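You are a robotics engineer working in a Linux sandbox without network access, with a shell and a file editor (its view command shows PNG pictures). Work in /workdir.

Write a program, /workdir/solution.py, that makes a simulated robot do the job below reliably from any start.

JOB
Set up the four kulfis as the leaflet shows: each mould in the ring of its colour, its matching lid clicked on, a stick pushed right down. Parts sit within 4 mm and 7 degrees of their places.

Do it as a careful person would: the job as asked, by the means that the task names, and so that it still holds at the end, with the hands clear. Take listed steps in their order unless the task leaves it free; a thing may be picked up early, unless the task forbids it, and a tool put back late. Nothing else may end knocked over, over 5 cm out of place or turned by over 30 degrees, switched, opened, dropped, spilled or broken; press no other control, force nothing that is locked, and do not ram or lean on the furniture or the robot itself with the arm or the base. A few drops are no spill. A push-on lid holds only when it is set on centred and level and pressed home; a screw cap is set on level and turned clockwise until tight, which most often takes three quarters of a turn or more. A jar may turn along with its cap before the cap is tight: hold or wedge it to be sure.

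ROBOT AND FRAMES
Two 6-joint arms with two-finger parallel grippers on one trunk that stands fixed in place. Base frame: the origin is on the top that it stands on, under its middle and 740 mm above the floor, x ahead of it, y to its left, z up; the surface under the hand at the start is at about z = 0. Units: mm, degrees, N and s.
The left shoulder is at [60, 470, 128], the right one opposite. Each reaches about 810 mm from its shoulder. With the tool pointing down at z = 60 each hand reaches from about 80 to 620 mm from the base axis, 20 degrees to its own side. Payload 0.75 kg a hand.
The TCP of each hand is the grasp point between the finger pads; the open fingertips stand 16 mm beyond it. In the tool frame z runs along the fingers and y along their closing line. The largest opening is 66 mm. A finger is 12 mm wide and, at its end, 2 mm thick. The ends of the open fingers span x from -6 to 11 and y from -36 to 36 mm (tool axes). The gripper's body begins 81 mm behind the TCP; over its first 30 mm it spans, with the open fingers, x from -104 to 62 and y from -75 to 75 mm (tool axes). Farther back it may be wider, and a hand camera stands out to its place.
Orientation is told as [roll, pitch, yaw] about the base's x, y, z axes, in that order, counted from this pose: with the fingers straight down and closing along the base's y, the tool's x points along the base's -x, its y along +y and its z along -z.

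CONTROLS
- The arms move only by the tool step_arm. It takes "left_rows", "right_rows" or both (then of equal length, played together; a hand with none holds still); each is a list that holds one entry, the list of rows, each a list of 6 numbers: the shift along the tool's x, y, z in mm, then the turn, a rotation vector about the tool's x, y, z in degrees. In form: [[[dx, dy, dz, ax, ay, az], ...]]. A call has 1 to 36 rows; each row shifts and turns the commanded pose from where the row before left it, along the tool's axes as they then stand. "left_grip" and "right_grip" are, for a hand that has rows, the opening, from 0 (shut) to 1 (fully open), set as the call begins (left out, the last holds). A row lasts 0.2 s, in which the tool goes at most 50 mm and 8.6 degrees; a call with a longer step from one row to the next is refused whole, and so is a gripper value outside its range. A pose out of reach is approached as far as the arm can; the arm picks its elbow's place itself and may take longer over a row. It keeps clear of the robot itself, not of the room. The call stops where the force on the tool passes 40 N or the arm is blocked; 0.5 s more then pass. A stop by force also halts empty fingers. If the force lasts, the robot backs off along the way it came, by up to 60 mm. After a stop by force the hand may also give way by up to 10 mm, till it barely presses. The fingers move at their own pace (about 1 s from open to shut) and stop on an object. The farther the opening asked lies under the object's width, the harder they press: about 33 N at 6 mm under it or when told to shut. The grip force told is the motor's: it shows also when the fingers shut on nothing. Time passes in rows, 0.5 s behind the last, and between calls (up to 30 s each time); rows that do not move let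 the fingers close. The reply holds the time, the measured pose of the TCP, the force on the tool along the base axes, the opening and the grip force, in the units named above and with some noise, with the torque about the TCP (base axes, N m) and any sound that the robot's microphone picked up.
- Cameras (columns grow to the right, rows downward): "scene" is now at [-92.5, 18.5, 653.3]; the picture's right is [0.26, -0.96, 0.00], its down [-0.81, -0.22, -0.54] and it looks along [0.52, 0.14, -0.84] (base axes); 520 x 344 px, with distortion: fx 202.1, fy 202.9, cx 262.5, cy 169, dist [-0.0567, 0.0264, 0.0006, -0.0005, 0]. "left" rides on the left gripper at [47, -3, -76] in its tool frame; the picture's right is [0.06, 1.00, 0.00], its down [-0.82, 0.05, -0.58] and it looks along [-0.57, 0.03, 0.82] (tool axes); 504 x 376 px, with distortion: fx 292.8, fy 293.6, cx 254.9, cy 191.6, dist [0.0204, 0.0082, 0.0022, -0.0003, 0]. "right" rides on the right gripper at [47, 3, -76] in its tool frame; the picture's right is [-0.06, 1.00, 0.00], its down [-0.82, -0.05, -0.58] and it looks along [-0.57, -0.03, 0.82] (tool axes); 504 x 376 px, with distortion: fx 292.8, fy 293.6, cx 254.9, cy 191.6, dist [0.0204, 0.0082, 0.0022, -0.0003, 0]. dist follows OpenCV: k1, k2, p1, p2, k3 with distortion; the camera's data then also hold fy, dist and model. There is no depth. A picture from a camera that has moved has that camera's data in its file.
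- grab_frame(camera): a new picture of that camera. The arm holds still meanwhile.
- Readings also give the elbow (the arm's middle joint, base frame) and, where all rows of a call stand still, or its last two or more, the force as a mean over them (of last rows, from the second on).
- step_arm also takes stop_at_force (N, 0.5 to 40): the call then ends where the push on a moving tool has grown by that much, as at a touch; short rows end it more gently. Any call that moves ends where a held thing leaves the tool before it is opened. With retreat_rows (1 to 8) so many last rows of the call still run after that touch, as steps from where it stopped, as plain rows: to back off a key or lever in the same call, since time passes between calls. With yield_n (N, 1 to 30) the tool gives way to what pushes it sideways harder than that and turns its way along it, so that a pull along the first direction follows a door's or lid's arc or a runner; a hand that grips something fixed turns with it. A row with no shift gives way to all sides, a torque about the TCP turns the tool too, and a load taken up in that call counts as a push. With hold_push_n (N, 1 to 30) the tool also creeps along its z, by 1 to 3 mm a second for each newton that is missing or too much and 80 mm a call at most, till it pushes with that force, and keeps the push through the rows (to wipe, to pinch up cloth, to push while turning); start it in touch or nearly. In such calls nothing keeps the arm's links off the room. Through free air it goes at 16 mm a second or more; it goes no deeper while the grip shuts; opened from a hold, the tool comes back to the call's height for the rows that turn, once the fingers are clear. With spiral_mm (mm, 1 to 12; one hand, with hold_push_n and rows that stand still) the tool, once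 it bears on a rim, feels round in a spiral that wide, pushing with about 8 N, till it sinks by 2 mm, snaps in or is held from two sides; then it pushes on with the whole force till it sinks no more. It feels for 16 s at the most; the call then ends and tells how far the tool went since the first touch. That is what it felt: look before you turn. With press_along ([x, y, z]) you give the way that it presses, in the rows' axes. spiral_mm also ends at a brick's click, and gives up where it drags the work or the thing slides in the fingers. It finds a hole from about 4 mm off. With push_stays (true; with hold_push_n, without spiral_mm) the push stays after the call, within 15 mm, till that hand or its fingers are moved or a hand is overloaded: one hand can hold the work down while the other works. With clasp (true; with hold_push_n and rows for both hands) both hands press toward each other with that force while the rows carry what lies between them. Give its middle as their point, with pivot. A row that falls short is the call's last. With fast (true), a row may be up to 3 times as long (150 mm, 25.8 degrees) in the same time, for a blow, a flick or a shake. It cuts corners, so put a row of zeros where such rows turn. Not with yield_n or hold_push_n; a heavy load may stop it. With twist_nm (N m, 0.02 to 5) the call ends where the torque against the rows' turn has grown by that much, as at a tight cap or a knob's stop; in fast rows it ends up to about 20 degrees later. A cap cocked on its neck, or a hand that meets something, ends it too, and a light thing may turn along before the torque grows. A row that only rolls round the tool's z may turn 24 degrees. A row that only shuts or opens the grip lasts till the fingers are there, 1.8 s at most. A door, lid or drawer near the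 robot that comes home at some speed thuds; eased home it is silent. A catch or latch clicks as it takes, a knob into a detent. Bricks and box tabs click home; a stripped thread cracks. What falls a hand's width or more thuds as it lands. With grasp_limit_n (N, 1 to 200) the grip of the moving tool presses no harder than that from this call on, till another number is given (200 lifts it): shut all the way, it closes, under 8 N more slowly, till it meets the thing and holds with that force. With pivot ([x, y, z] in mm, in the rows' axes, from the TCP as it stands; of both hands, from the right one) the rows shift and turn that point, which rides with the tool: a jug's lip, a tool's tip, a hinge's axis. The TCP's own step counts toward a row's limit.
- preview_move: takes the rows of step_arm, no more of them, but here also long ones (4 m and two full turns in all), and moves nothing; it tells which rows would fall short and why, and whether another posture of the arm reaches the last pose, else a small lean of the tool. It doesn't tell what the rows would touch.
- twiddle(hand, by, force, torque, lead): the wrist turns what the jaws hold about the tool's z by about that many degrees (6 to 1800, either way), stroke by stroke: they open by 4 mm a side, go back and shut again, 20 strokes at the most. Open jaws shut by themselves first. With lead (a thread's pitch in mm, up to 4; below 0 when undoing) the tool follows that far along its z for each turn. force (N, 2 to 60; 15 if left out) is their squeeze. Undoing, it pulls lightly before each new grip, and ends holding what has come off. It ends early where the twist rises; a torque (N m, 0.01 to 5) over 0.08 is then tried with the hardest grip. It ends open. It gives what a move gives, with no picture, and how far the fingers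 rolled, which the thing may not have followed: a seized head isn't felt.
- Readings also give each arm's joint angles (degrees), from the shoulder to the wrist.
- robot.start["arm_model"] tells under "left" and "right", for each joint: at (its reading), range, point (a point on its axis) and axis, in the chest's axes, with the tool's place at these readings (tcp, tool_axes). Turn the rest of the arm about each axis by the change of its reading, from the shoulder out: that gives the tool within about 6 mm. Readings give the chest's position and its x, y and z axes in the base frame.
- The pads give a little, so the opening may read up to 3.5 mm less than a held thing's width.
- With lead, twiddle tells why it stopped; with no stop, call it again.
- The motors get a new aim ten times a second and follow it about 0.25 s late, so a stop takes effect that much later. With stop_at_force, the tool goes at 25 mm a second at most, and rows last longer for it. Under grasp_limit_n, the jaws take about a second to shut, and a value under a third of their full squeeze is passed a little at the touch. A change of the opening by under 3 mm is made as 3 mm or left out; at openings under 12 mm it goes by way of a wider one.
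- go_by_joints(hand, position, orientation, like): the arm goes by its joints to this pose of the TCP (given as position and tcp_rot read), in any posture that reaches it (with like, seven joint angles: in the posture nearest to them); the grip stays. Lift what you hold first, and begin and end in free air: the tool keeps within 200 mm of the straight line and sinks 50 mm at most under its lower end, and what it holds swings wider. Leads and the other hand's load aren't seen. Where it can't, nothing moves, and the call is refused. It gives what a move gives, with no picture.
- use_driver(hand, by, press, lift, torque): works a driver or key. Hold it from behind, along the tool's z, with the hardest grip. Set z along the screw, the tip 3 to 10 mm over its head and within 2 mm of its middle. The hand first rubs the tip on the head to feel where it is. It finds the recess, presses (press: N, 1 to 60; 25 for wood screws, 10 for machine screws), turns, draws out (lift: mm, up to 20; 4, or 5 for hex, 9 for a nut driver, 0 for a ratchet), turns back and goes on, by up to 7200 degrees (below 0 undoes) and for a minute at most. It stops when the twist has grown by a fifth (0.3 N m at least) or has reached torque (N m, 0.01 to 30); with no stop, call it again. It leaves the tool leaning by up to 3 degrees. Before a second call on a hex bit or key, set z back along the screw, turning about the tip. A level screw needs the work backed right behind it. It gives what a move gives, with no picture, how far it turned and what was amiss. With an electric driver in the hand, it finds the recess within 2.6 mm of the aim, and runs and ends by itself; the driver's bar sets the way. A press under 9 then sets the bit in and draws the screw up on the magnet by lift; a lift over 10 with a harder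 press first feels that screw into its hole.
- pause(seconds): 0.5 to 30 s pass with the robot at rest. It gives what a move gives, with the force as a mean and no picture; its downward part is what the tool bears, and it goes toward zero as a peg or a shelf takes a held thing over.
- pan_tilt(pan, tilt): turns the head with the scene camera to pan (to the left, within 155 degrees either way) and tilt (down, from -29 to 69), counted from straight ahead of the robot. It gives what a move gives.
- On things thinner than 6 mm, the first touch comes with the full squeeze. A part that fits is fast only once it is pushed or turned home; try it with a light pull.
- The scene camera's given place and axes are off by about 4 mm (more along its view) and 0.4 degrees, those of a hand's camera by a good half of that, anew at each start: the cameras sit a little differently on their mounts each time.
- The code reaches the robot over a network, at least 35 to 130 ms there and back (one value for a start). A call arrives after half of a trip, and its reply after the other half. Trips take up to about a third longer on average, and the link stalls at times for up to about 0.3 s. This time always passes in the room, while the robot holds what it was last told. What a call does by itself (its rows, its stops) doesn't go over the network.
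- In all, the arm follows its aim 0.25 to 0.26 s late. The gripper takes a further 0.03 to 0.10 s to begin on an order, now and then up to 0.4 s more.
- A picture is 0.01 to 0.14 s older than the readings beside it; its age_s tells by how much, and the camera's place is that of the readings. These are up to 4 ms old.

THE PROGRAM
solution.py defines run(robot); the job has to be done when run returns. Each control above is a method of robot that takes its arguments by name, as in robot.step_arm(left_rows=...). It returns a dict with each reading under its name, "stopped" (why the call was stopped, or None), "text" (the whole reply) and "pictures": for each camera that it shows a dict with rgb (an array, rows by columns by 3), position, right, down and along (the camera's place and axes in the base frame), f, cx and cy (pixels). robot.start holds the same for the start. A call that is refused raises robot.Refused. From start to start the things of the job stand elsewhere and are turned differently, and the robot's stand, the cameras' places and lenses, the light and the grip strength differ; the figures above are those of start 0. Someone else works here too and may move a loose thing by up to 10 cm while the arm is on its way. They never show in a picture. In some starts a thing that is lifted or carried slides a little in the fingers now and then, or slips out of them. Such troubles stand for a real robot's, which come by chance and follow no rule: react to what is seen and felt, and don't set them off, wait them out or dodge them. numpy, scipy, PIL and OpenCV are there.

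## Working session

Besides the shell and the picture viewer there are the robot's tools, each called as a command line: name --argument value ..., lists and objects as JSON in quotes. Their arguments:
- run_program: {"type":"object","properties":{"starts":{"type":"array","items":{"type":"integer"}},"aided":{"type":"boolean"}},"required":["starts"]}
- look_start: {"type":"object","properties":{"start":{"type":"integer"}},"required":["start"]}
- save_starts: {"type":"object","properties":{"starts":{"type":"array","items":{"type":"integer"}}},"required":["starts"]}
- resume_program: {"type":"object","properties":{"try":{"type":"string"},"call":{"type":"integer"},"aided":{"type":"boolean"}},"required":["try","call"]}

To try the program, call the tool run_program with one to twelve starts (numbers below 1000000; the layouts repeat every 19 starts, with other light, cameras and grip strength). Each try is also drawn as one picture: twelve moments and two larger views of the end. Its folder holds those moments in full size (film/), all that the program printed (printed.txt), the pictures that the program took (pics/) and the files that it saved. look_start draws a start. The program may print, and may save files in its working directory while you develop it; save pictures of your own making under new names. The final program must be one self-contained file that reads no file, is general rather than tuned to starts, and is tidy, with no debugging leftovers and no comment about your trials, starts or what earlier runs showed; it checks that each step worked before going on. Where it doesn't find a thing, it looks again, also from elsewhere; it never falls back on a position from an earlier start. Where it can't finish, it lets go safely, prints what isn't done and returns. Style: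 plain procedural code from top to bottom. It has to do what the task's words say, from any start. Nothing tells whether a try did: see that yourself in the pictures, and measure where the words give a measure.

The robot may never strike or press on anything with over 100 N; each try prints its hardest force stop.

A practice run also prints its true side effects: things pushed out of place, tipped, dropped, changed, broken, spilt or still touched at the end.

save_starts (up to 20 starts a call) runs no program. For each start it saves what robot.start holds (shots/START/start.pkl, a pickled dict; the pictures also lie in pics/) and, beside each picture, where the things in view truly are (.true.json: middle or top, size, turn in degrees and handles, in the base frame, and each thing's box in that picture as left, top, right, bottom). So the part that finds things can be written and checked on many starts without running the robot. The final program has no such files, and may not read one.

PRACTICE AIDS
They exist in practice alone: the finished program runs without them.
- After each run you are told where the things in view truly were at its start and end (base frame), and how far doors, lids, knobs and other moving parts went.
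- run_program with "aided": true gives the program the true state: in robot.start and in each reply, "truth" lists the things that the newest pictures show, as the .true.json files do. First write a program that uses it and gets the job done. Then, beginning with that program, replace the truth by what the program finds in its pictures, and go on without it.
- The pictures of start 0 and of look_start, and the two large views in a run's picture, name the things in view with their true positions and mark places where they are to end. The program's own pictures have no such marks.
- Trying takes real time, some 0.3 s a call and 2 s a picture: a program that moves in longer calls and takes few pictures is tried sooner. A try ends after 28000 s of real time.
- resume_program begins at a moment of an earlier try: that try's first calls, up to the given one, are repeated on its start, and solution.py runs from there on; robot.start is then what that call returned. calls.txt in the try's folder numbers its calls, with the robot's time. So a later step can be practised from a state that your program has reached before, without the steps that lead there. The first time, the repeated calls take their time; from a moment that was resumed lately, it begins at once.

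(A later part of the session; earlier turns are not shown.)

```bash
cd /workdir && cat src/p3_vision.py src/p4_plan.py
```

```text
# ---------------------------------------------------------------- pictures

def camera_pose(hand, q):
    arm = arms[hand]
    tcp, tool = chain(hand, q + arm["zero"])[:2]
    return tcp + tool @ arm["mount"][0], tool @ arm["mount"][1]


def project(picture, points):
    """Pixels of base-frame points; what lies behind the lens falls far outside the picture."""
    p = (points - picture["eye"]) @ picture["axes"]
    depth = np.maximum(p[..., 2], 1.0)
    x, y = p[..., 0] / depth, p[..., 1] / depth
    k1, k2, p1, p2 = picture["dist"][:4]
    r = np.minimum(x * x + y * y, 3.0)
    stretch = 1 + r * (k1 + r * k2)
    return np.stack([picture["f"] * (x * stretch + 2 * p1 * x * y + p2 * (r + 2 * x * x)) + picture["cx"],
                     picture["fy"] * (y * stretch + 2 * p2 * x * y + p1 * (r + 2 * y * y)) + picture["cy"]], -1)


def sample(image, pixels):
    """The image between its pixels; zero outside it."""
    flat = pixels.reshape(-1, 2).astype(np.float32)
    block = np.resize(flat, (len(flat) // 1000 + 1, 1000, 2))
    values = cv2.remap(image, block, None, cv2.INTER_LINEAR).reshape((-1,) + image.shape[2:])
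    return values[:len(flat)].reshape(pixels.shape[:-1] + image.shape[2:])


def white_of(rgb):
    """The camera's colour cast, from the brighter half of a picture, which is table and paper."""
    pixels = rgb.reshape(-1, 3) + 2.0
    least = pixels.min(1)
    bright = pixels[(least >= np.percentile(least, 55)) & (pixels.max(1) < 250)]
    return np.exp(np.median(np.log(bright / bright[:, 1:2]), 0)) if len(bright) else np.ones(3)


def tint_maps(rgb, white):
    level = np.log(cv2.GaussianBlur(rgb, (0, 0), 0.6) / white.astype(np.float32) + 6)
    u, v = level[..., 0] - level[..., 1], level[..., 2] - level[..., 1]
    hue, strength = np.degrees(np.arctan2(v, u)), np.hypot(u, v)
    return {name: np.clip((width - np.abs(hue - middle)) / 6, 0, 1) * np.clip(2 * strength / least - 1.5, 0, 1)
            for name, (middle, width, least) in TINTS.items()}


def blank(area, picture, points):
    """Clear the part of the area that the hull of the points covers in the picture."""
    ahead = points[(points - picture["eye"]) @ picture["axes"][:, 2] > 8]
    if len(ahead) > 2:
        cv2.fillConvexPoly(area, cv2.convexHull(project(picture, ahead).astype(np.int32)), 0)


def open_area(picture):
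    """1 where the picture is not hidden by fingers."""
    area = np.ones(picture["rgb"].shape[:2], np.float32)
    for hand in HANDS:
        tip, tool = hand_pose(hand)
        for finger in finger_pieces(arms[hand]["gap"]):
            blank(area, picture, tip + finger @ tool.T)
    return cv2.erode(area, np.ones((5, 5)), borderValue=0)


def develop(camera, shot):
    picture = {key: shot[key] for key in LENS}
    picture.update(camera=camera, rgb=np.asarray(shot["rgb"], np.float32))
    if camera in HANDS:
        picture.update(q=arms[camera]["q"], gap=arms[camera]["gap"])
        picture["eye"], picture["axes"] = camera_pose(camera, picture["q"])
    else:
        picture["eye"] = np.array(shot["position"], float)
        picture["axes"] = turn(turn_vector(np.array([shot["right"], shot["down"], shot["along"]]).T))
    casts = world["white"].setdefault(camera, [])
    casts.append(white_of(picture["rgb"]))
    picture["tint"] = tint_maps(picture["rgb"], np.median(casts, 0))
    picture["open"] = open_area(picture)
    return picture


def take_picture(camera):
    return develop(camera, world["robot"].grab_frame(camera=camera)["pictures"][camera])


# ---------------------------------------------------------------- fitting outlines to pictures

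def outline(kind, eye):
    """The edges of a part seen from eye, in its own frame: points, their directions, the way into the part's
    face, and whether that face is coloured against something else."""
    corners = np.array(PROFILES[kind], float)
    steps = np.diff(corners[:, :2], axis=0)
    normals = unit(steps[:, ::-1] * [1, -1])
    radial = spokes(48)
    around = np.cross(UP, radial)
    edges = []
    for i in range(1, len(corners) - 1):
        points = radial * corners[i, 0] + UP * corners[i, 1]
        facing = [(unit(eye - points) * (radial * normals[j, 0] + UP * normals[j, 1])).sum(1) for j in (i - 1, i)]
        bulges = normals[i - 1] @ steps[i] < 0
        for face, way, mine, other in ((i - 1, -1, *facing), (i, 1, *facing[::-1])):
            painted, other_painted = corners[face, 2], corners[face - way, 2]
            owns_crease = corners[i, 3] > 0 and (painted, way) > (other_painted, -way)
            keep = (mine > 0.12) & np.where(other > 0.12, owns_crease, bulges)
            inward = way * unit(radial * steps[face, 0] + UP * steps[face, 1])
            coloured = painted * np.maximum(other <= 0.12, 1 - other_painted) * (corners[i, 0] > 9 or kind == "stick")
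            edges.append(np.c_[points, around, inward, coloured][keep][::int(1 + 12 / (corners[i, 0] + 1))])
    for i in np.flatnonzero(steps[:, 1] > 5):
        count = int(steps[i, 1] / 3)
        r, z = (corners[i, :2] + steps[i] * (np.arange(count)[:, None] + 0.5) / count).T
        cosine = (r[0] - normals[i, 1] / normals[i, 0] * (eye[2] - z[0])) / max(length(eye[:2]), 1e-6)
        for side in (-1, 1) * bool(abs(cosine) < 0.9 and (r[0] > 9 or kind == "stick")):
            out = about(2, np.degrees(np.arctan2(eye[1], eye[0]) + side * np.arccos(cosine)))[:, 0]
            rest = np.r_[unit(out * steps[i, 0] + UP * steps[i, 1]), -out, corners[i, 2]]
            edges.append(np.c_[r[:, None] * out + z[:, None] * UP, np.tile(rest, (count, 1))])
    return np.vstack(edges)


def edges_of(thing, picture):
    """The edges of a part or of the stand's rings in the base frame, as (colour, edges) groups."""
    foot, axes = thing["foot"], thing["axes"]
    if thing["kind"] == "stand":
        radial = spokes(48)
        groups = [(colour, np.c_[ring_offset(colour) + UP * STAND_TOP + radial * r, np.cross(UP, radial),
                                 radial * way, np.ones(48)])
                  for colour in COLOURS for r, way in ((RING_OUTER, -1), (RING_INNER, 1))]
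    elif thing["kind"] == "fingers":
        lines = [np.c_[np.linspace(a, b, 12) + [0, picture["gap"] / 2, 0], np.tile(np.r_[unit(b - a), way, 0], (12, 1))]
                 for a, b, way in FINGERTIP_EDGES]
        groups = [("wood", np.vstack(lines) * np.r_[[1, side, 1] * 3, 1]) for side in (-1, 1)]
    else:
        groups = [(thing["tint"], outline(thing["kind"], (picture["eye"] - foot) @ axes))]
    placed = [(tint, np.c_[foot + e[:, :3] @ axes.T, e[:, 3:6] @ axes.T, e[:, 6:9] @ axes.T, e[:, 9]])
              for tint, e in groups]
    return [(tint, e[e[:, 2] > thing.get("hidden below", -50)]) for tint, e in placed]


def ring_offset(colour):
    return np.array([(COLOURS.index(colour) - 1.5) * RING_PITCH, 0.0, 0.0])


def hidden(points, eye, others):
    """Which points have one of the other things between them and the eye."""
    rays = points[:, None] + unit(eye - points)[:, None] * np.arange(2.0, 170.0, 6.0)[:, None]
    blocked = np.zeros(len(points), bool)
    for other in others if len(points) else ():
        if distance_to(other, rays[len(rays) // 2]).min() < 130:
            blocked |= (distance_to(other, rays) < -0.3).any(1)
    return blocked


def measure_edges(picture, tint, edges, reach):
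    """Look for each edge within reach pixels. For those in view: the point, how its pixel moves across the edge
    as the point moves, how far off the edge was found, and how sure that is (0 if none was found)."""
    pixels = project(picture, edges[:, :3])
    along = unit(project(picture, edges[:, :3] + edges[:, 3:6] * 0.1) - pixels)
    across = along[:, ::-1] * [1, -1]
    across *= -np.sign((across * (project(picture, edges[:, :3] + edges[:, 6:9] * 0.1) - pixels)).sum(1))[:, None]
    shown = np.all([sample(picture["open"], pixels + across * s) > 0.9 for s in (-2, 2)], 0)
    points, painted, pixels, across = edges[shown, :3], edges[shown, 9] > 0, pixels[shown], across[shown]
    offsets = np.arange(-reach - 3, reach + 3.1, 0.5)
    line = pixels[:, None] + across[:, None] * offsets[:, None]
    rgb, colour = sample(picture["rgb"], line), sample(picture["tint"][tint], line)
    contrast = length(rgb[:, 8:-4] - rgb[:, 4:-8])
    drop = np.maximum(colour[:, :-12], colour[:, 2:-10]) - np.minimum(colour[:, 12:], colour[:, 10:-2])
    free = sample(picture["open"], line[:, 6:-6]) > 0.9
    strength = np.where(painted[:, None], np.clip(drop * 2 - 0.4, 0, 1), 1) * contrast * free
    best = (strength * (1 - 0.5 * (offsets[6:-6] / (reach + 0.5)) ** 2)).argmax(1)
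    row = np.arange(len(points))
    window = rgb[row[:, None], best[:, None] + np.arange(2, 11)]
    step = window[:, -1] - window[:, 0]
    share = ((window - window[:, :1]) * step[:, None]).sum(2) / np.maximum((step * step).sum(1), 1)[:, None]
    found = offsets[6 + best] + (0.5 - np.clip(share, 0, 1)).sum(1) * 0.5
    sure = np.clip(strength[row, best] / np.where(painted, 20, 30) - 0.35, 0, 1) * np.where(painted, 1, 0.5)
    slope = np.stack([((project(picture, points + nudge * 0.1) - pixels) * across).sum(1) * 10
                      for nudge in np.eye(3)], 1)
    return points, slope, found, sure, painted


def fit(thing, pictures, spread, reaches=(9, 6, 4, 2, 2), others=()):
    """The thing moved so that its outline lies on the edges in the pictures. spread tells how far it may shift and
    turn (3 + 3, base axes). The result tells its support (the share of its edges that were found) and covariance."""
    fitted = dict(thing, support=0.0, seen=0, covariance=np.diag(np.square(spread)))
    prior = np.diag(1 / np.square(spread))
    middle = UP * PIVOT[thing["kind"]]
    for reach in reaches:
        found = [measure_edges(picture, tint, edges[~hidden(edges[:, :3], picture["eye"], others)], reach)
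                 for picture in pictures for tint, edges in edges_of(fitted, picture)]
        points, slope, off, sure, painted = (np.concatenate(column) for column in zip(*found))
        if (sure > 0).sum() < 12:
            return dict(thing, support=0.0, seen=len(sure), covariance=np.diag(np.square(spread)))
        centre = fitted["foot"] + fitted["axes"] @ middle
        slope = np.c_[slope, np.radians(np.cross(points - centre, slope))]
        gone = np.r_[centre - thing["foot"] - thing["axes"] @ middle, turn_vector(fitted["axes"] @ thing["axes"].T)]
        change = np.zeros(6)
        for scale in np.geomspace(max(reach / 2.5, 0.6), max(reach / 8, 0.35), 5):
            weight = sure / (1 + ((off - slope @ change) / scale) ** 2) / (scale + 0.3) ** 2
            information = slope.T @ (slope * weight[:, None]) + prior
            change = np.linalg.solve(information, slope.T @ (weight * off) - prior @ gone)
        axes = turn(change[3:]) @ fitted["axes"]
        on_edge = (sure > 0.1) & (np.abs(off - slope @ change) < 1.0)
        fitted.update(foot=centre + change[:3] - axes @ middle, axes=axes, seen=len(sure),
                      covariance=np.linalg.inv(information), support=np.average(on_edge, weights=0.5 + 0.5 * painted))
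    return fitted


# ---------------------------------------------------------------- searching pictures

def pattern(kind):
    """Sample points on and around a part: place, outward normal (zero: always counts), +1 coloured or -1 not."""
    def band(radius, height, sign, normal_up=None, count=12):
        radial = spokes(count)
        normal = radial if normal_up is None else np.tile(UP * normal_up, (count, 1))
        return np.c_[radial * radius + UP * height, normal, np.full(count, sign)]

    if kind == "mould":
        return np.vstack([band(20.6, 58, 1, count=20), band(10, 78, 1, 1, 3), band(18.5, 40, -1), band(22.5, 74, -1),
                          band(31, 62, -1, 0, 6)])
    if kind == "lid":
        return np.vstack([band(22, 12, 1, 0), band(13, 12, 1, 0, 6), band(35, 8, -1, 0, 16)])
    if kind == "ring":
        return np.vstack([band(26, 0, 1, 0), band(35, 0, -1, 0, 6), band(13, 0, -1, 0, 3)])
    heights = np.linspace(32, 111, 7)
    return np.vstack([band(0, z, 1, 0, 1) for z in heights] + [band(8, z, -1, 0, 5) for z in heights[::3]]
                     + [band(0, z, -1, 0, 1) for z in (122, 125, 128, 132)])


def match(picture, tint, samples, feet, axes):
    """For each pose, how well a colour pattern agrees with the picture (1 at best)."""
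    points = feet[:, None] + samples[:, :3] @ np.swapaxes(axes, -1, -2)
    normals = samples[:, 3:6] @ np.swapaxes(axes, -1, -2)
    facing = ((picture["eye"] - points) * normals).sum(-1) >= 0.2 * length(picture["eye"] - feet)[:, None] * length(normals)
    pixels = project(picture, points)
    counts = facing * sample(picture["open"], pixels)
    colour = sample(picture["tint"][tint], pixels) * counts
    on, off = samples[:, 6] > 0, samples[:, 6] < 0
    enough = np.maximum(counts[:, on].sum(1), 0.7 * facing[:, on].sum(1) + 0.5)
    return colour[:, on].sum(1) / enough - colour[:, off].sum(1) / (counts[:, off].sum(1) + 0.5)


def table_cells(picture, tint, height, spacing, around):
    """Places on a level grid over the table that have this colour within around mm of them in the picture."""
    x, y = np.meshgrid(np.arange(70, 580, spacing), np.arange(-640, 740, spacing))
    cells = np.c_[x.ravel(), y.ravel(), np.full(x.size, height)]
    colour = (picture["tint"][tint] * picture["open"] > 0.4).astype(np.uint8)
    apart = cv2.distanceTransform(1 - colour, cv2.DIST_L2, 3)
    pixels = project(picture, cells)
    near = sample(apart, pixels) * length(cells - picture["eye"]) / picture["f"] < around
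    return cells[near & (sample(np.ones_like(apart), pixels) > 0.9)]


def best_apart(candidates, count, apart):
    """The best-scoring candidates that lie at least apart mm from each other."""
    kept = []
    for candidate in sorted(candidates, key=lambda c: -c["score"]):
        if len(kept) < count and all(length(middle_of(candidate) - middle_of(k)) > apart for k in kept):
            kept.append(candidate)
    return kept


def middle_of(thing):
    return thing["foot"] + thing["axes"][:, 2] * PIVOT[thing["kind"]]


def search_stand(picture):
    """The stand pose whose four rings agree best with the picture."""
    best = dict(name="stand", kind="stand", score=0.0)
    rings, level, yaws = pattern("ring"), np.eye(3), about(2, np.arange(0, 360, 2.0))
    for colour in COLOURS[:3]:
        cells = table_cells(picture, colour, STAND_TOP, 3, RING_OUTER)
        scores = match(picture, colour, rings, cells, level)
        found = [dict(kind="ring", foot=cells[i], axes=level, score=scores[i]) for i in np.argsort(-scores)[:300]]
        for ring in best_apart(found, 4, 15):
            middles = ring["foot"] - yaws @ ring_offset(colour)
            total = np.mean([match(picture, c, rings, middles + yaws @ ring_offset(c), level) for c in COLOURS], 0)
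            if total.max() > best["score"]:
                best.update(score=total.max(), foot=middles[total.argmax()] * [1, 1, 0], axes=yaws[total.argmax()])
    return best


def resting_poses(kind, fallen):
    """The ways a loose part can rest, in groups of (height of its middle, axes); with fallen, also the odd ones."""
    def leaning(height, slope, step, turns=360):
        return [(height, about(2, yaw) @ about(1, slope)) for yaw in range(0, turns, step)]

    upright = [(floor + PIVOT[kind], np.eye(3)) for floor in (0.0, BOARD_TOP)[kind != "mould":]]
    if kind == "mould":
        usual, odd = [leaning(25.0, 84, 12, 180)], [leaning(25.0 + STAND_TOP, 84, 12, 180), leaning(26.0, 180, 360)]
    elif kind == "lid":
        usual, odd = [], [leaning(13.0, 180, 360) + leaning(15.0, 155, 45), leaning(STAND_TOP + 12, 0, 360),
                          leaning(28.0, 60, 30) + leaning(28.0, 120, 30), leaning(70.0, 40, 45) + leaning(92.0, 10, 90)]
    else:
        usual, odd = [], [leaning(7.0, 90, 4, 180), leaning(STAND_TOP + 3, 90, 4, 180)]
    return [upright] + usual + odd * fallen


def search(picture, kind, tint, count, fallen):
    """The likeliest poses of a loose part in the picture. A lying mould is offered both ways round."""
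    samples, guesses = pattern(kind), []
    spacing, around = (2.0, 1.5) if kind == "stick" else (4.0, 5.0)
    for poses in resting_poses(kind, fallen):
        found, cells = [], {height: table_cells(picture, tint, height, spacing, around) for height in dict(poses)}
        for height, axes in poses:
            feet = cells[height] - axes[:, 2] * PIVOT[kind]
            scores = match(picture, tint, samples, feet, axes)
            found += [dict(kind=kind, tint=tint, foot=feet[i], axes=axes, score=scores[i])
                      for i in np.argsort(-scores)[:60] if scores[i] > 0.25]
        guesses += best_apart(found, count, 25)
    flipped = [dict(guess, axes=about(2, 180) @ guess["axes"],
                    foot=middle_of(guess) - about(2, 180) @ guess["axes"][:, 2] * PIVOT[kind])
               for guess in guesses if kind == "mould" and abs(guess["axes"][2, 2]) < 0.5]
    return guesses + flipped


# ---------------------------------------------------------------- room to move

def block(near, far, spacing):
    """Points on a tapered box, given by its two ends as (z, least x, most x, least y, most y)."""
    near, far = np.array(near, float), np.array(far, float)
    points = []
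    for z, x0, x1, y0, y1 in np.linspace(near, far, int(abs(far[0] - near[0]) / spacing) + 2):
        x, y = np.meshgrid(np.linspace(x0, x1, int((x1 - x0) / spacing) + 2),
                           np.linspace(y0, y1, int((y1 - y0) / spacing) + 2))
        keep = np.isin(x, (x0, x1)) | np.isin(y, (y0, y1)) | (z in (near[0], far[0]))
        points.append(np.c_[x[keep], y[keep], np.full(keep.sum(), z)])
    return np.vstack(points)


FINGER = [block((0, -6, 6, 0, 2), (-60, -16, 17, 0, 26), 8.0), block((-60, -18, 20, 1, 28), (-97, -24, 28, 2, 42), 14.0)]
BODY = np.vstack([block((-85, 30, 60, -22, 22), (-125, 30, 60, -22, 22), 15.0),
                  block((-105, -108, -35, -26, 26), (-170, -112, -35, -26, 26), 20.0),
                  block((-97, -32, 30, -78, 78), (-135, -32, 30, -78, 78), 18.0),
                  block((-135, -42, 42, -42, 42), (-250, -42, 42, -42, 42), 28.0)])


def finger_pieces(gap):
    return [(piece + [0, gap / 2, 0]) * [1, side, 1] for piece in FINGER for side in (-1, 1)]


def part_points(kind):
    return np.vstack([spokes(12) * np.interp(z, (z0, z1), (r0, r1)) + UP * z for z0, z1, r0, r1 in SOLIDS[kind]
                      for z in np.linspace(z0, z1, int((z1 - z0) / 12) + 2)])


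def hand_points(gap, held=None):
    """The hand, and what it holds, as points in the hand's frame."""
    pieces = finger_pieces(gap) + [BODY]
    if held:
        pieces.append(held["foot"] + part_points(held["kind"]) @ held["axes"].T)
    return np.vstack(pieces)


def arm_points(hand, q, points):
    """The given hand points, the forearm's underside and flanks and the back of the elbow in the base frame, for any
    array of joint poses."""
    tcp, tool, joints, axes = chain(hand, q + arms[hand]["zero"])
    placed = tcp[..., None, :] + (points + arms[hand]["tip"]) @ np.swapaxes(tool, -1, -2)
    elbow, hinge = joints[..., 2:3, :], axes[..., 2:3, :]
    forearm = elbow + (joints[..., 3:4, :] - elbow) * np.linspace(0, 1, 7)[:, None]
    links = np.concatenate([forearm, elbow - 100 * np.cross(hinge, unit(elbow - shoulder(hand)))], -2)
    return np.concatenate([placed, forearm - UP * 45, links + hinge * 40, links - hinge * 40], -2)


def arm_cloud(hand):
    """The arm as points, where it is and where it is about to go; without the fingertips while they offer a part."""
    arm = arms[hand]
    points = hand_points(arm["gap"], arm["held"])
    if arm["offering"]:
        points = points[points[:, 2] < -55]
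    return arm_points(hand, np.array([arm["q"], *arm["planned"]]), points).reshape(-1, 3)


def distance_to(thing, points):
    """How far points lie outside a thing; a little less than the truth near its corners."""
    p = (points - thing["foot"]) @ thing["axes"]
    z = p[..., 2]
    if thing["kind"] == "stand":
        return np.maximum((np.abs(p[..., :2]) - STAND_HALF).max(-1), z - STAND_TOP)
    radius = np.hypot(p[..., 0], p[..., 1])
    return np.min([np.maximum(radius - np.interp(z, (z0, z1), (r0, r1)), np.maximum(z0 - z, z - z1))
                   for z0, z1, r0, r1 in SOLIDS[thing["kind"]]], 0)


def obstacles(without=()):
    fixed = [dict(kind="pole", foot=np.array([20.0, 0.0, 0.0]), axes=np.eye(3))]
    fixed += [dict(kind="base", foot=shoulder(hand) * [1, 1, 0], axes=np.eye(3)) for hand in HANDS]
    known = [part for name, part in world["parts"].items() if name not in without]
    return fixed + known + world["sockets"] + ([world["stand"]] if world["stand"] and "stand" not in without else [])


def clearance(hand, q, points, without=(), floor=BOARD_TOP, whole_arm=True):
    """For each joint pose, the least room (up to 60 mm) between the arm and the table, the walls, the leaflet, the
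    known things and the other arm."""
    cloud = arm_points(hand, q, points).astype(np.float32)[..., :None if whole_arm else len(points), :]
    x, y, z = np.moveaxis(cloud, -1, 0)
    leaflet = np.max([(LEAFLET_FOOT + LEAFLET_LEAN * z - x) / 1.2, LEAFLET_SPAN[0] - y, y - LEAFLET_SPAN[1]], 0)
    room = np.min([z - floor, leaflet, WALL_AHEAD - x, y - WALL_RIGHT, WALL_LEFT - y], 0)
    low, high = cloud.reshape(-1, 3).min(0) - 60, cloud.reshape(-1, 3).max(0) + 60
    for thing in obstacles(without):
        near = np.ones(room.shape, bool) if thing["kind"] in ("pole", "base") else z < 190
        if (np.abs(thing["foot"] - (low + high) / 2) < (high - low) / 2 + 160)[:2].all():
            room[near] = np.minimum(room[near], distance_to(thing, cloud[near]))
    theirs = arm_cloud(OTHER[hand])
    near = ((cloud > theirs.min(0) - 85) & (cloud < theirs.max(0) + 85)).all(-1)
    if near.any():
        room[near] = np.minimum(room[near], cKDTree(theirs).query(cloud[near], distance_upper_bound=85)[0] - 25)
    return np.minimum(room.min(-1), 60.0)


def strain(q):
    """A cost for awkward joint poses: near a limit, near full stretch or much twisted."""
    return (np.maximum(14 - joint_margin(q), 0) / 7) ** 2 + (q[..., 3] / 70) ** 2 + (q[..., 5] / 130) ** 2


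def lifted(hand, q, points, height):
    """The joint pose raised till the hand and its load are this high: straight up as far as that goes well, and then
    swung about the shoulder."""
    tip, tool = hand_pose(hand, q)
    upward = joints_for(hand, tip + UP * np.arange(0, 300, 12.0)[:, None], tool)
    easy = (joint_margin(upward) > min(joint_margin(q), 12) - 0.5) & (np.abs(upward - q).max(1) < 45)
    poses = np.vstack([q, upward[np.logical_and.accumulate(easy)]])
    swung = poses[-1] - np.outer(np.arange(0, 50, 1.5), [0, 1, 0, 0, 0, 0])
    poses = np.vstack([poses, swung[swung[:, 1] > JOINT_LOW[1]]])
    high = arm_points(hand, poses, points)[..., 2].min(-1) >= height
    return poses[high.argmax() if high.any() else -1]


def free_path(hand, start, goal):
    """Joint poses from start to goal through free air: up, across over all that could stand there, and down."""
    arm = arms[hand]
    points = hand_points(arm["gap"], arm["held"])
    needed = min(18.0, clearance(hand, np.array([start, goal]), points).min() - 3)
    short = length(arm_points(hand, start, points) - arm_points(hand, goal, points))[:200].max() < 70
    for height in (0,) * int(short) + (105,) * bool(world["sockets"]) + (140, 180, 230, 290):
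        over = [lifted(hand, q, points, height) for q in (start, goal)]
        legs = [np.linspace(a, b, int(np.abs(b - a).max() / 2) + 2) for a, b in zip([start, *over], [*over, goal])]
        lowest = arm_points(hand, legs[1], points)[..., 2].min()
        if clearance(hand, np.vstack(legs), points).min() >= needed and lowest > min(height - 12, 100):
            return [q for q, before in zip([*over, goal], [start, *over]) if np.abs(q - before).max() > 0.01] or [goal]
    return None


def travel(hand, goal, rest=1):
    """Go to a joint pose through free air, directly or by way of the parking pose. True if the hand got there."""
    if np.isnan(goal).any():
        return False
    for stops in ([], [parking_pose(hand)]):
        legs = [free_path(hand, a, b) for a, b in zip([arms[hand]["q"], *stops], [*stops, goal])]
        if all(legs):
            return follow(hand, sum(legs, []), 36.0 if arms[hand]["held"] else 46.0, rest)
    return False


def parking_pose(hand):
    return joints_for(hand, np.array([280.0, -450.0 * MIRROR[hand], 320.0]), TOOL_DOWN)


def park(hand):
    return np.abs(parking_pose(hand) - arms[hand]["q"]).max() < 4 or travel(hand, parking_pose(hand), rest=0)


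def view_poses(hand, target, distances, slants, row=110.0, rolls=(0,), turns=range(-180, 180, 20)):
    """Reachable joint poses from which the hand's camera sees the target in this picture row, slanted from straight
    down by one of slants; and the direction of sight from each."""
    arm = arms[hand]
    grid = [g.ravel() for g in np.meshgrid(distances, slants, rolls, turns)]
    heading = np.degrees(np.arctan2(*(target - shoulder(hand))[1::-1]))
    ray = arm["mount"][1] @ unit([0.0, (row - arm["lens"]["cy"]) / arm["lens"]["fy"], 1.0])
    ahead = np.degrees(np.arctan2(-ray[0], ray[2]))
    tool = (about(2, heading + grid[3]) @ about(1, -grid[1]) @ about(2, grid[2]) @ about(1, ahead) @ TOOL_DOWN)
    sight = tool @ ray
    tcp = target - sight * grid[0][:, None] - tool @ arm["mount"][0]
    q = solve_joints(hand, tcp, tool) - arm["zero"]
    reachable = joint_margin(q) > 2
    return q[reachable], sight[reachable]
```

```bash
cd /workdir && cat src/p5_calibrate.py src/p6_find.py src/p7_grasp.py
```

```text
# ---------------------------------------------------------------- calibration

def solve_calibration(views):
    """From pictures of the stand: its pose, and each arm's joint zeros and camera mount."""
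    given = world["stand"]

    def apply(x):
        for hand, part in zip(HANDS, x[3:].reshape(2, 12)):
            place, axes = arms[hand]["given mount"]
            arms[hand].update(zero=part[:6], mount=(place + part[6:9], turn(part[9:]) @ axes))
        return dict(given, foot=given["foot"] + [x[0], x[1], 0], axes=about(2, x[2]) @ given["axes"])

    def misfit(x):
        stand = apply(x)
        errors = [x[:3] / 20, x[3:] / np.tile([1, 1, 1, 3, 3, 3, 2.5, 2.5, 2.5, 0.3, 0.3, 0.3], 2)]
        for hand, q, middle, axes, scale in views:
            eye, camera = camera_pose(hand, q)
            errors.append(scale @ np.r_[eye + camera @ middle - middle_of(stand),
                                        turn_vector(camera @ axes @ stand["axes"].T)])
        return np.concatenate(errors)

    solution = least_squares(misfit, world["calibration"] * (np.arange(27) > 2), loss="soft_l1", x_scale="jac", ftol=1e-4)
    world.update(stand=apply(solution.x), calibration=solution.x)


def stand_view(picture):
    """The stand as one picture shows it, relative to the camera; None if it is not plainly there."""
    found = search_stand(picture)
    if found["score"] < 0.3:
        return None
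    found = fit(found, [picture], [15, 15, 15, 4, 4, 4], (12, 9, 6, 4, 2, 2))
    if found["support"] < 0.7 or found["seen"] < 170:
        return None
    noise = found["covariance"] + np.diag([0.4, 0.4, 0.4, 0.1, 0.1, 0.1]) ** 2
    return (picture["camera"], picture["q"], (middle_of(found) - picture["eye"]) @ picture["axes"],
            picture["axes"].T @ found["axes"], np.linalg.inv(np.linalg.cholesky(noise)))


def find_fingertips(hand, pictures):
    """Where the fingertips are in the tool's frame, from the brightest that each pixel has been."""
    arm = arms[hand]
    rgb = np.max([picture["rgb"] for picture in pictures], 0)
    picture = dict(pictures[-1], rgb=rgb, open=np.ones(rgb.shape[:2], np.float32), eye=arm["mount"][0], axes=arm["mount"][1])
    guess = dict(kind="fingers", foot=TIP_IN_TOOL + arm["mount"][0] - arm["given mount"][0], axes=np.eye(3))
    found = fit(guess, [picture], [2, 2, 2, 0.1, 0.1, 0.1], (14, 10, 6, 3, 2))
    arm["tip"] = found["foot"] if found["support"] > 0.6 else guess["foot"]


def calibrate():
    """Look at the stand from unlike postures with each hand. True if both arms got enough good views."""
    views, pictures = [], {hand: [] for hand in HANDS}
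    for hand in HANDS:
        stand = world["stand"]
        q = np.vstack([view_poses(hand, middle_of(stand) + stand["axes"][:, 0] * along, (210, 280), (10, 30, 50), 120,
                                  range(-90, 91, 30), range(-80, 81, 20))[0] for along in (-40, 40)])
        q = q[(strain(q) < 2.5)]
        q = q[clearance(hand, q, hand_points(FULL_GAP)[::3], floor=100.0) > 25]
        weighted = q * [2.0, 1.0, 1.0, 1.0, 1.0, 0.6]
        order = [np.argmin(length(weighted - weighted.mean(0)))]
        while len(order) < min(14, len(q)):
            order.append(np.min([length(weighted - weighted[i]) for i in order], 0).argmax())
        while order and len(pictures[hand]) < 7:
            nearest = min(order[:7 - len(pictures[hand])], key=lambda i: np.abs(q[i] - arms[hand]["q"]).max())
            order.remove(nearest)
            if travel(hand, q[nearest], rest=2):
                picture = take_picture(hand)
                view = stand_view(picture)
                if view:
                    views.append(view)
                    pictures[hand].append(picture)
        park(hand)
        if len(pictures[hand]) < 4:
            return False
    solve_calibration(views)
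    for hand in HANDS:
        find_fingertips(hand, pictures[hand])
    return True
# ---------------------------------------------------------------- finding and following things

def in_base(hand):
    """What the hand holds, in the base frame."""
    tip, tool = hand_pose(hand)
    held = arms[hand]["held"]
    return dict(held, foot=tip + tool @ held["foot"], axes=tool @ held["axes"])


def others_than(name):
    things = [*world["parts"].values(), world["stand"], *(in_base(hand) for hand in HANDS if arms[hand]["held"])]
    return [thing for thing in things if thing and thing["name"] != name]


def tilt_of(thing):
    return angle(thing["axes"][:, 2], UP)


def look_at(hand, target, distance, slant, ignoring=(), unlike=(), row=110.0):
    """A picture of a place from about this far and this slanted from straight down, past all things but those to
    ignore, and not along the sights in unlike. None if the hand can't get to see it."""
    arm = arms[hand]
    q, sight = view_poses(hand, target, distance * np.array([1.0, 1.15, 1.35, 1.6, 1.9, 2.2]),
                          slant + np.array([-12, 0, 12]), row, (-30, 0, 30), range(-120, 121, 15))
    if not len(q):
        return None
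    eyes = camera_pose(hand, q)[0]
    cost = strain(q) + np.abs(angle(sight, -UP) - slant) / 25 + 3 * (length(eyes - target) / distance - 1)
    cost += length(q - arm["q"]) / 100
    cost += sum(8 * np.maximum(1 - angle(sight[:, :2], other[:2]) / 60, 0) for other in unlike)
    if ignoring:
        others = [thing for thing in others_than(None) if thing["name"] not in ignoring]
        cost += sum(2 * hidden(np.tile(target + shift, (len(q), 1)), eyes, others) for shift in (0, *spokes(4) * 14))
    rays = target - sight[:, None] * np.arange(35.0, distance - 30, 15.0)[:, None]
    cost += np.maximum(28 - cKDTree(arm_cloud(OTHER[hand])).query(rays)[0].min(1), 0) / 2
    points, floor = hand_points(FULL_GAP)[::3], BOARD_TOP if world["sockets"] else 115.0
    for batch in np.array_split(q[np.argsort(cost)], len(q) // 40 + 1):
        for pose in batch[clearance(hand, batch, points, floor=floor) > 20][:4]:
            if travel(hand, pose, 2):
                if arm["gap"] < FULL_GAP - 3:
                    grip(hand, FULL_GAP)
                picture = take_picture(hand)
                return dict(picture, sight=unit(target - picture["eye"]))
    return None


def refit(thing, pictures, shift):
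    """A known thing fitted to new pictures, in which it may seem shifted by about so much."""
    tips = thing["kind"] == "lid" and thing["name"] not in world["done"] or tilt_of(thing) > 45
    spread = [shift, shift, shift * 0.5] + [shift if tips else 1.0] * 3
    if thing["kind"] == "stand":
        spread[3:] = 0.3, 0.3, shift / 2
    reach = np.clip(shift * 1.6 * pictures[-1]["f"] / length(middle_of(thing) - pictures[-1]["eye"]), 4, 16)
    starts = [[*np.geomspace(reach, 2, 5).round(), 2]] + [[4, 3, 2, 2]] * int(reach > 6)
    return max((fit(thing, pictures, spread, reaches, others_than(thing["name"])) for reaches in starts), key=proof)


def proof(thing):
    return thing["support"] * min(thing["seen"] / EDGES[thing["kind"]], 1.0) ** 0.3


def plain(thing, share=1.0):
    """Whether a fit is a sure sighting; a thing that is where it was expected needs only a share of the proof."""
    kind = thing["kind"]
    return thing["support"] >= SUPPORT[kind] * (0.7 + 0.3 * share) and thing["seen"] >= EDGES[kind] * share


def notice(picture, name, fallen):
    """Search the picture for a loose part, away from all other known things, and enter it if it is plainly there."""
    kind, others = name[0], others_than(name)
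    area = picture["open"].copy()
    for other in others:
        if other["kind"] == "stand":
            for colour in COLOURS:
                ring = ring_offset(colour) + spokes(12) * 32 + UP * STAND_TOP
                blank(area, picture, other["foot"] + ring @ other["axes"].T)
        else:
            blank(area, picture, other["foot"] + part_points(other["kind"]) @ other["axes"].T)
    found = []
    for guess in search(dict(picture, open=area), kind, "wood" if kind == "stick" else name[1], 3, fallen):
        racked = kind == "stick" and tilt_of(guess) < 45
        part = refit({**guess, "name": name, "hidden below": RAIL_TOP + 4 if racked else -50}, [picture], 7.0)
        if plain(part) and all(distance_to(other, middle_of(part)) > 0 for other in others):
            found.append((part["support"] + 0.3 * guess["score"] + 0.2 * racked, part))
    if found:
        world["parts"][name] = max(found, key=lambda entry: entry[0])[1]
    return bool(found)


def sweep(names, around=None):
    """Look over the table, first near around, till the named parts are all found."""
    spots = TABLE_SPOTS if around is None else [around[:2], *sorted(TABLE_SPOTS, key=lambda s: length(s - around[:2]))]
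    for slant in (40, 22):
        for spot in spots:
            missing = [name for name in names if name not in world["parts"]]
            if not missing:
                return True
            hand = "left" if spot[1] > 40 else "right"
            park(OTHER[hand])
            picture = look_at(hand, np.r_[spot, 40.0], 320, slant, row=125.0)
            for name in missing if picture else ():
                notice(picture, name, around is not None or slant < 40)
    return all(name in world["parts"] for name in names)


def keep_track(picture, shift=7.0):
    """Bring the loose parts that the picture should show up to date. Returns the names of those that it does show."""
    shown = set()
    for name, part in list(world["parts"].items()):
        if name not in world["seated"] and length(middle_of(part) - picture["eye"]) < 330:
            fitted = refit(part, [picture], shift)
            if plain(fitted, 0.5):
                shown.add(name)
                if plain(fitted):
                    world["parts"][name] = fitted
            elif fitted["seen"] >= EDGES[name[0]] and notice(picture, name, False):
                shown.add(name)
    return shown


def look_for(hand, name, slant):
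    """Look closely at a loose part, from a second side if need be, and enter it as it is seen. True if it is."""
    part, sights = world["parts"][name], []
    for _ in range(2):
        picture = look_at(hand, middle_of(part), 200, slant, [name], sights)
        if picture:
            sights.append(picture["sight"])
            if name in keep_track(picture) or notice(picture, name, True):
                return True
            shifted = [dict(part, foot=part["foot"] + picture["axes"] @ shift) for shift in spokes(6) * 12]
            best = max((refit(guess, [picture], 7.0) for guess in shifted), key=proof)
            if plain(best, 0.7):
                world["parts"][name] = best
                return True
    return False


def locate(hand, name):
    """Make sure where a loose part is. False if it was not there; it is then searched for anew."""
    if look_for(hand, name, 45):
        return True
    sweep([name], middle_of(world["parts"].pop(name)))
    return False


def check_stand(hand, colour):
    """Look at the stand about one ring, and let all that is in it follow if it has been moved."""
    old, sights = world["stand"], []
    for distance, slant in ((210, 40), (300, 40), (330, 25), (280, 50)):
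        ring = middle_of(old) + old["axes"] @ ring_offset(colour) * 0.6
        picture = look_at(hand, ring, distance, slant, unlike=sights, row=85.0)
        if not picture:
            continue
        sights.append(picture["sight"])
        new = refit(old, [picture], 4.0)
        if not plain(new, 0.5):
            guess = search_stand(picture)
            new = refit(guess, [picture], 8.0) if guess["score"] > 0.25 else new
        if plain(new, 0.5):
            move_stand(new)
            return True
    return False


def move_stand(new):
    old = world["stand"]
    axes = about(2, np.degrees(np.arctan2(*new["axes"][1::-1, 0])))
    world["stand"] = dict(old, foot=(middle_of(new) - UP * STAND_TOP) * [1, 1, 0], axes=axes)
    for name in world["seated"]:
        part = world["parts"][name]
        foot = world["stand"]["foot"] + axes @ old["axes"].T @ (part["foot"] - old["foot"])
        world["parts"][name] = dict(part, foot=foot)


def seat(name, colour):
    """Where a part belongs."""
    stand = world["stand"]
    return dict(name=name, kind=name[0], tint="wood" if name[0] == "stick" else colour, axes=np.eye(3),
                foot=stand["foot"] + stand["axes"] @ ring_offset(colour) + UP * HOME[name[0]])


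def under(kind, colour):
    """The thing that takes a part of this kind."""
    return world["stand"] if kind == "mould" else world["parts"]["mould" if kind == "lid" else "lid", colour]


def anchored(picture, anchor):
    """The picture with its camera shifted so that the anchor is seen just where it is believed to be."""
    seen = refit(anchor, [picture], 5.0)
    say('  anchor', anchor['name'], middle_of(seen) - middle_of(anchor), seen['support'], seen['seen'], 'sight', unit(middle_of(anchor) - picture['eye']), round(length(middle_of(anchor) - picture['eye'])))
    return dict(picture, eye=picture["eye"] + middle_of(anchor) - middle_of(seen)) if plain(seen, 0.4) else None


def inspect(hand, name, colour):
    """Look whether a part is in its seat, and enter it as it is found there. Returns how far it stands above home;
    None if it is not there."""
    goal, sights = seat(name, colour), []
    anchor = under("stick", colour) if name[0] == "stick" else world["stand"]
    world["parts"][name] = goal
    for attempt in range(4):
        aim = goal["foot"] * [1, 1, 0] + UP * (MOUTH[name[0]] + 10)
        picture = look_at(hand, aim, 200, 58, [name, anchor["name"], "stand", ("mould", colour)], sights, 100.0)
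        if not picture:
            hand = OTHER[hand]
            park(OTHER[hand])
            continue
        sights.append(picture["sight"])
        view = anchored(picture, anchor)
        guesses = [dict(goal, foot=goal["foot"] + UP * rise) for rise in ((0, 20, 40, 60) if name[0] == "stick" else (0,))]
        part = max((refit(guess, [view or picture], 3.0 if view else 5.0) for guess in guesses), key=proof)
        off = middle_of(part) - middle_of(goal)
        say('  inspect', name, off, 'tilt %.1f' % tilt_of(part), '%.2f' % part['support'], part['seen'])
        if plain(part, 0.3) and length(off[:2]) < 4 + attempt and tilt_of(part) < 6 and (view or attempt):
            world["parts"][name], world["seated"][name] = dict(goal, foot=goal["foot"] + UP * max(off[2], 0)), colour
            stand = refit(world["stand"], [picture], 3.0)
            if plain(stand, 0.6):
                move_stand(stand)
            return off[2]
        if plain(part, 0.6) and attempt > 1:
            world["parts"][name] = part
            return None
    del world["parts"][name]
    return None


# ---------------------------------------------------------------- planning grasps

def hold_of(part, tilt):
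    """A part in the frame of a hand whose fingers come down on it, tilted from its axis by so much."""
    lowest, depth, width = GRASP[part["kind"]][:3]
    axes = (about(1, -tilt) @ TOOL_DOWN).T
    corner, lead = 6 * abs(np.sin(np.radians(tilt))), depth * np.cos(np.radians(tilt))
    height = lowest + corner + lead
    if part["kind"] == "lid" and abs(tilt) > 90:
        height, width = SKIRT_TOP - corner + lead, SKIRT_WIDTH
    return dict(name=part["name"], kind=part["kind"], tint=part["tint"], width=width, axes=axes,
                foot=-UP * depth - axes[:, 2] * height)


def end_for_end(part):
    return dict(part, foot=part["foot"] + part["axes"][:, 2] * HEIGHT[part["kind"]], axes=part["axes"] * [-1, 1, -1])


def hand_at(hold, thing, azimuth):
    """The hand's pose when the part that it holds is where the thing is."""
    tool = thing["axes"] @ about(2, azimuth) @ hold["axes"].T
    return thing["foot"] - tool @ hold["foot"], tool


def finger_room(hand, q, gap, thing):
    """The room for the fingertips at these joint poses round a thing. They may touch the table beside a thing that
    lies flat, and shoulder a lying mould aside."""
    parts, tips = world["parts"], np.vstack(finger_pieces(gap)[:2])
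    own = [name for name, part in parts.items() if name == thing["name"] or length((part["foot"] - thing["foot"])[:2]) < 8]
    rolling = [name for name, part in parts.items() if name[0] == "mould" and 60 < tilt_of(part) < 120]
    lowest = (thing["foot"] + part_points(thing["kind"]) @ thing["axes"].T)[:, 2].min()
    floor = min(lowest, BOARD_TOP) - (14 if thing["kind"] == "stick" else 6)
    room = clearance(hand, q, tips, own, floor, whole_arm=False).min()
    if rolling and room < 12:
        room = min(8 + room / 3, clearance(hand, q, tips, own + rolling, floor, whole_arm=False).min())
    return room, own


def best_azimuth(hand, hold, thing, taking, limit=30.0):
    """From which side the hand best takes a part that is where the thing is, or puts it there: cost and azimuth.
    The empty hand comes or goes along its fingers, the part from above."""
    azimuths, gap = np.arange(-180.0, 180.0, 7.5), hold["width"] + 9
    tip, tool = hand_at(hold, thing, azimuths)
    above = (tip[:, 2] + (tool[:, 2] @ BODY.T).min(1)) > BOARD_TOP + 6
    best = (limit, None)
    if above.any():
        shifts = 0, -tool[..., 2] * STAND_OFF, UP * (40.0 if taking else GRASP[hold["kind"]][3])
        q = np.stack([joints_for(hand, tip + shift, tool) for shift in shifts], 1)
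        smooth = np.nan_to_num(np.abs(q - q[:, :1]).max((1, 2)), nan=99.0) < 45
        stretched = (np.maximum(62 - q[:, 0, 2], 0) / 14) ** 2
        screening = 8 * np.maximum(-tool[..., 2] @ unit((shoulder(OTHER[hand]) - thing["foot"]) * [1, 1, 0]), 0) ** 2
        costs = strain(q).max(1) + stretched + screening * (not taking)
        costs = np.where(smooth & above & (joint_margin(q).min(1) > 2), costs, np.inf)
        for i in np.argsort(costs):
            if costs[i] >= best[0]:
                break
            tight, own = finger_room(hand, q[i, :2], gap, thing)
            wide = clearance(hand, q[i], np.vstack([BODY, *finger_pieces(gap)[2:]]), own).min() if tight > 2.5 else 0.0
            cost = costs[i] + (max(12 - tight, 0) / 4) ** 2 + (max(24 - wide, 0) / 8) ** 2
            if wide > 6 and cost < best[0]:
                best = (cost, azimuths[i])
    return best if best[1] is not None else (np.inf, None)


def tilt_costs(hand, part, thing, taking, wanted=0.0):
    """What it costs to take or put the part at the thing's place, for each tilt whose wanted cost is finite."""
    return np.array([best_azimuth(hand, hold_of(part, tilt), thing, taking)[0] if np.isfinite(cost) else np.inf
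                     for tilt, cost in zip(TILTS, np.broadcast_to(wanted, TILTS.shape))])


def bare_spots(part):
    """Places where the table is bare and has room around it, best first."""
    picture = world["overview"]
    x, y = np.meshgrid(np.arange(150.0, 420.0, 20.0), np.arange(-360.0, 560.0, 20.0))
    spots = np.c_[x.ravel(), y.ravel(), np.zeros(x.size)]
    patch = spots[:, None] + np.vstack([spokes(12) * r for r in (20, 40, 55)])
    light = sample(cv2.GaussianBlur(picture["rgb"], (0, 0), 0.8), project(picture, patch)).min((1, 2))
    room = np.min([distance_to(thing, spots + UP * 25) for thing in obstacles([part["name"]])], 0)
    cost = np.maximum(130 - room, 0) + length(spots - (part["foot"] + world["stand"]["foot"]) / 2) / 6
    cost[(light < 0.6 * np.percentile(light, 90)) | (room < 60)] = np.inf
    found = [dict(kind="ring", foot=spots[i], axes=np.eye(3), score=-cost[i]) for i in np.flatnonzero(cost < np.inf)]
    return [spot["foot"] for spot in best_apart(found, 4, 110)]


def stopovers(part):
    """Poses in which the part could be left on the bare table."""
    rests = [(0.0, np.eye(3))] if part["kind"] != "stick" else []
    if part["kind"] != "lid":
        slope, height = (83.5, 15.5) if part["kind"] == "mould" else (90.0, 3.0)
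        rests += [(height, about(2, yaw) @ about(1, slope)) for yaw in range(0, 360, 45)]
    return [dict(part, foot=spot + UP * height - axes[:, 2] * [1, 1, 0] * HEIGHT[part["kind"]] / 2, axes=axes)
            for spot in bare_spots(part) for height, axes in rests]


def meeting_poses(part, taker):
    """Poses in mid-air in which the part's top points toward the hand that is to take it over."""
    return [dict(part, foot=np.array([x, 0.0, 230.0]), axes=about(2, yaw - 90 * MIRROR[taker]) @ about(1, slope))
            for x in (250, 340) for yaw in (-30, 0, 30) for slope in (65, 90, 115)]


def plan_meeting(giver, hold, put):
    """Where the giver best offers what it holds to the other hand, to which each tilt costs put at the goal.
    Returns the cost, the giver's joint pose and the taker's tilt."""
    arm, taker, best = arms[giver], OTHER[giver], (np.inf, None, None)
    held, arm["held"] = arm["held"], None
    for offered in meeting_poses(hold, taker):
        given = end_for_end(offered) if hold["kind"] == "stick" else offered
        cost, azimuth = best_azimuth(giver, hold, given, True)
        if cost + put.min() < best[0]:
            q = joints_for(giver, *hand_at(hold, given, azimuth))
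            arm.update(planned=[q], offering=True)
            costs = cost + put + tilt_costs(taker, hold, offered, True, np.where(cost + put < best[0], 0.0, np.inf))
            arm.update(planned=[], offering=False)
            best = min(best, (costs.min(), q, TILTS[costs.argmin()]), key=lambda option: option[0])
    arm["held"] = held
    return best


def put_costs(hand, goal):
    """What each tilt of the grasp costs at the goal."""
    wanted = np.where(np.abs(TILTS) <= 90, (TILTS / 50) ** 2, np.inf)
    return wanted + tilt_costs(hand, goal, goal, False, wanted)


def plan_route(part, goal, may_relay):
    """How to take a part and where to bring it: to its goal if one grasp can do that well, else to the other hand
    or to a bare spot from which it can be taken on. None if there is no way."""
    put = {hand: put_costs(hand, goal) for hand in HANDS}
    ends = [part, end_for_end(part)] if part["kind"] == "stick" and tilt_of(part) > 45 else [part]
    grasps = [(hand, end, tilt_costs(hand, end, end, True)) for hand in HANDS for end in ends]
    routes = []

    def consider(hand, end, costs, to, stop=None):
        routes.append(dict(cost=costs.min(), hand=hand, part=end, tilt=TILTS[costs.argmin()], to=to, stop=stop))

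    def cheapest():
        return min(routes, key=lambda route: route["cost"])

    for hand, end, take in grasps:
        consider(hand, end, take + put[hand], "seat")
    if cheapest()["cost"] > 2 * RELAY_COST and not may_relay:
        return None
    if part["kind"] == "stick" or part["kind"] == "lid" and tilt_of(part) > 75:
        awkward = (TILTS / 60) ** 2 if part["kind"] == "stick" else np.where(np.abs(TILTS) > 120, 0.0, np.inf)
        for hand, end, take in grasps:
            consider(hand, end, take + awkward + min(put[OTHER[hand]].min(), 20) + HAND_OVER_COST, "other hand")
    for stop in stopovers(part) if part["kind"] != "stick" and cheapest()["cost"] > 1.5 * RELAY_COST else ():
        for hand, end, take in grasps:
            first = take + tilt_costs(hand, part, stop, False, take) + RELAY_COST
            if first.min() < cheapest()["cost"]:
                onward = min((put[h] + tilt_costs(h, part, stop, True, put[h])).min() for h in HANDS)
                consider(hand, end, first + onward, "table", stop)
    best = cheapest()
    say('route', part['name'], part['foot'], 'tilt %.0f' % tilt_of(part), '%.1f' % best['cost'], best['hand'], best['tilt'], best['to'], best['stop'] and (best['stop']['foot'], tilt_of(best['stop'])))
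    return best if best["cost"] < np.inf else None
```

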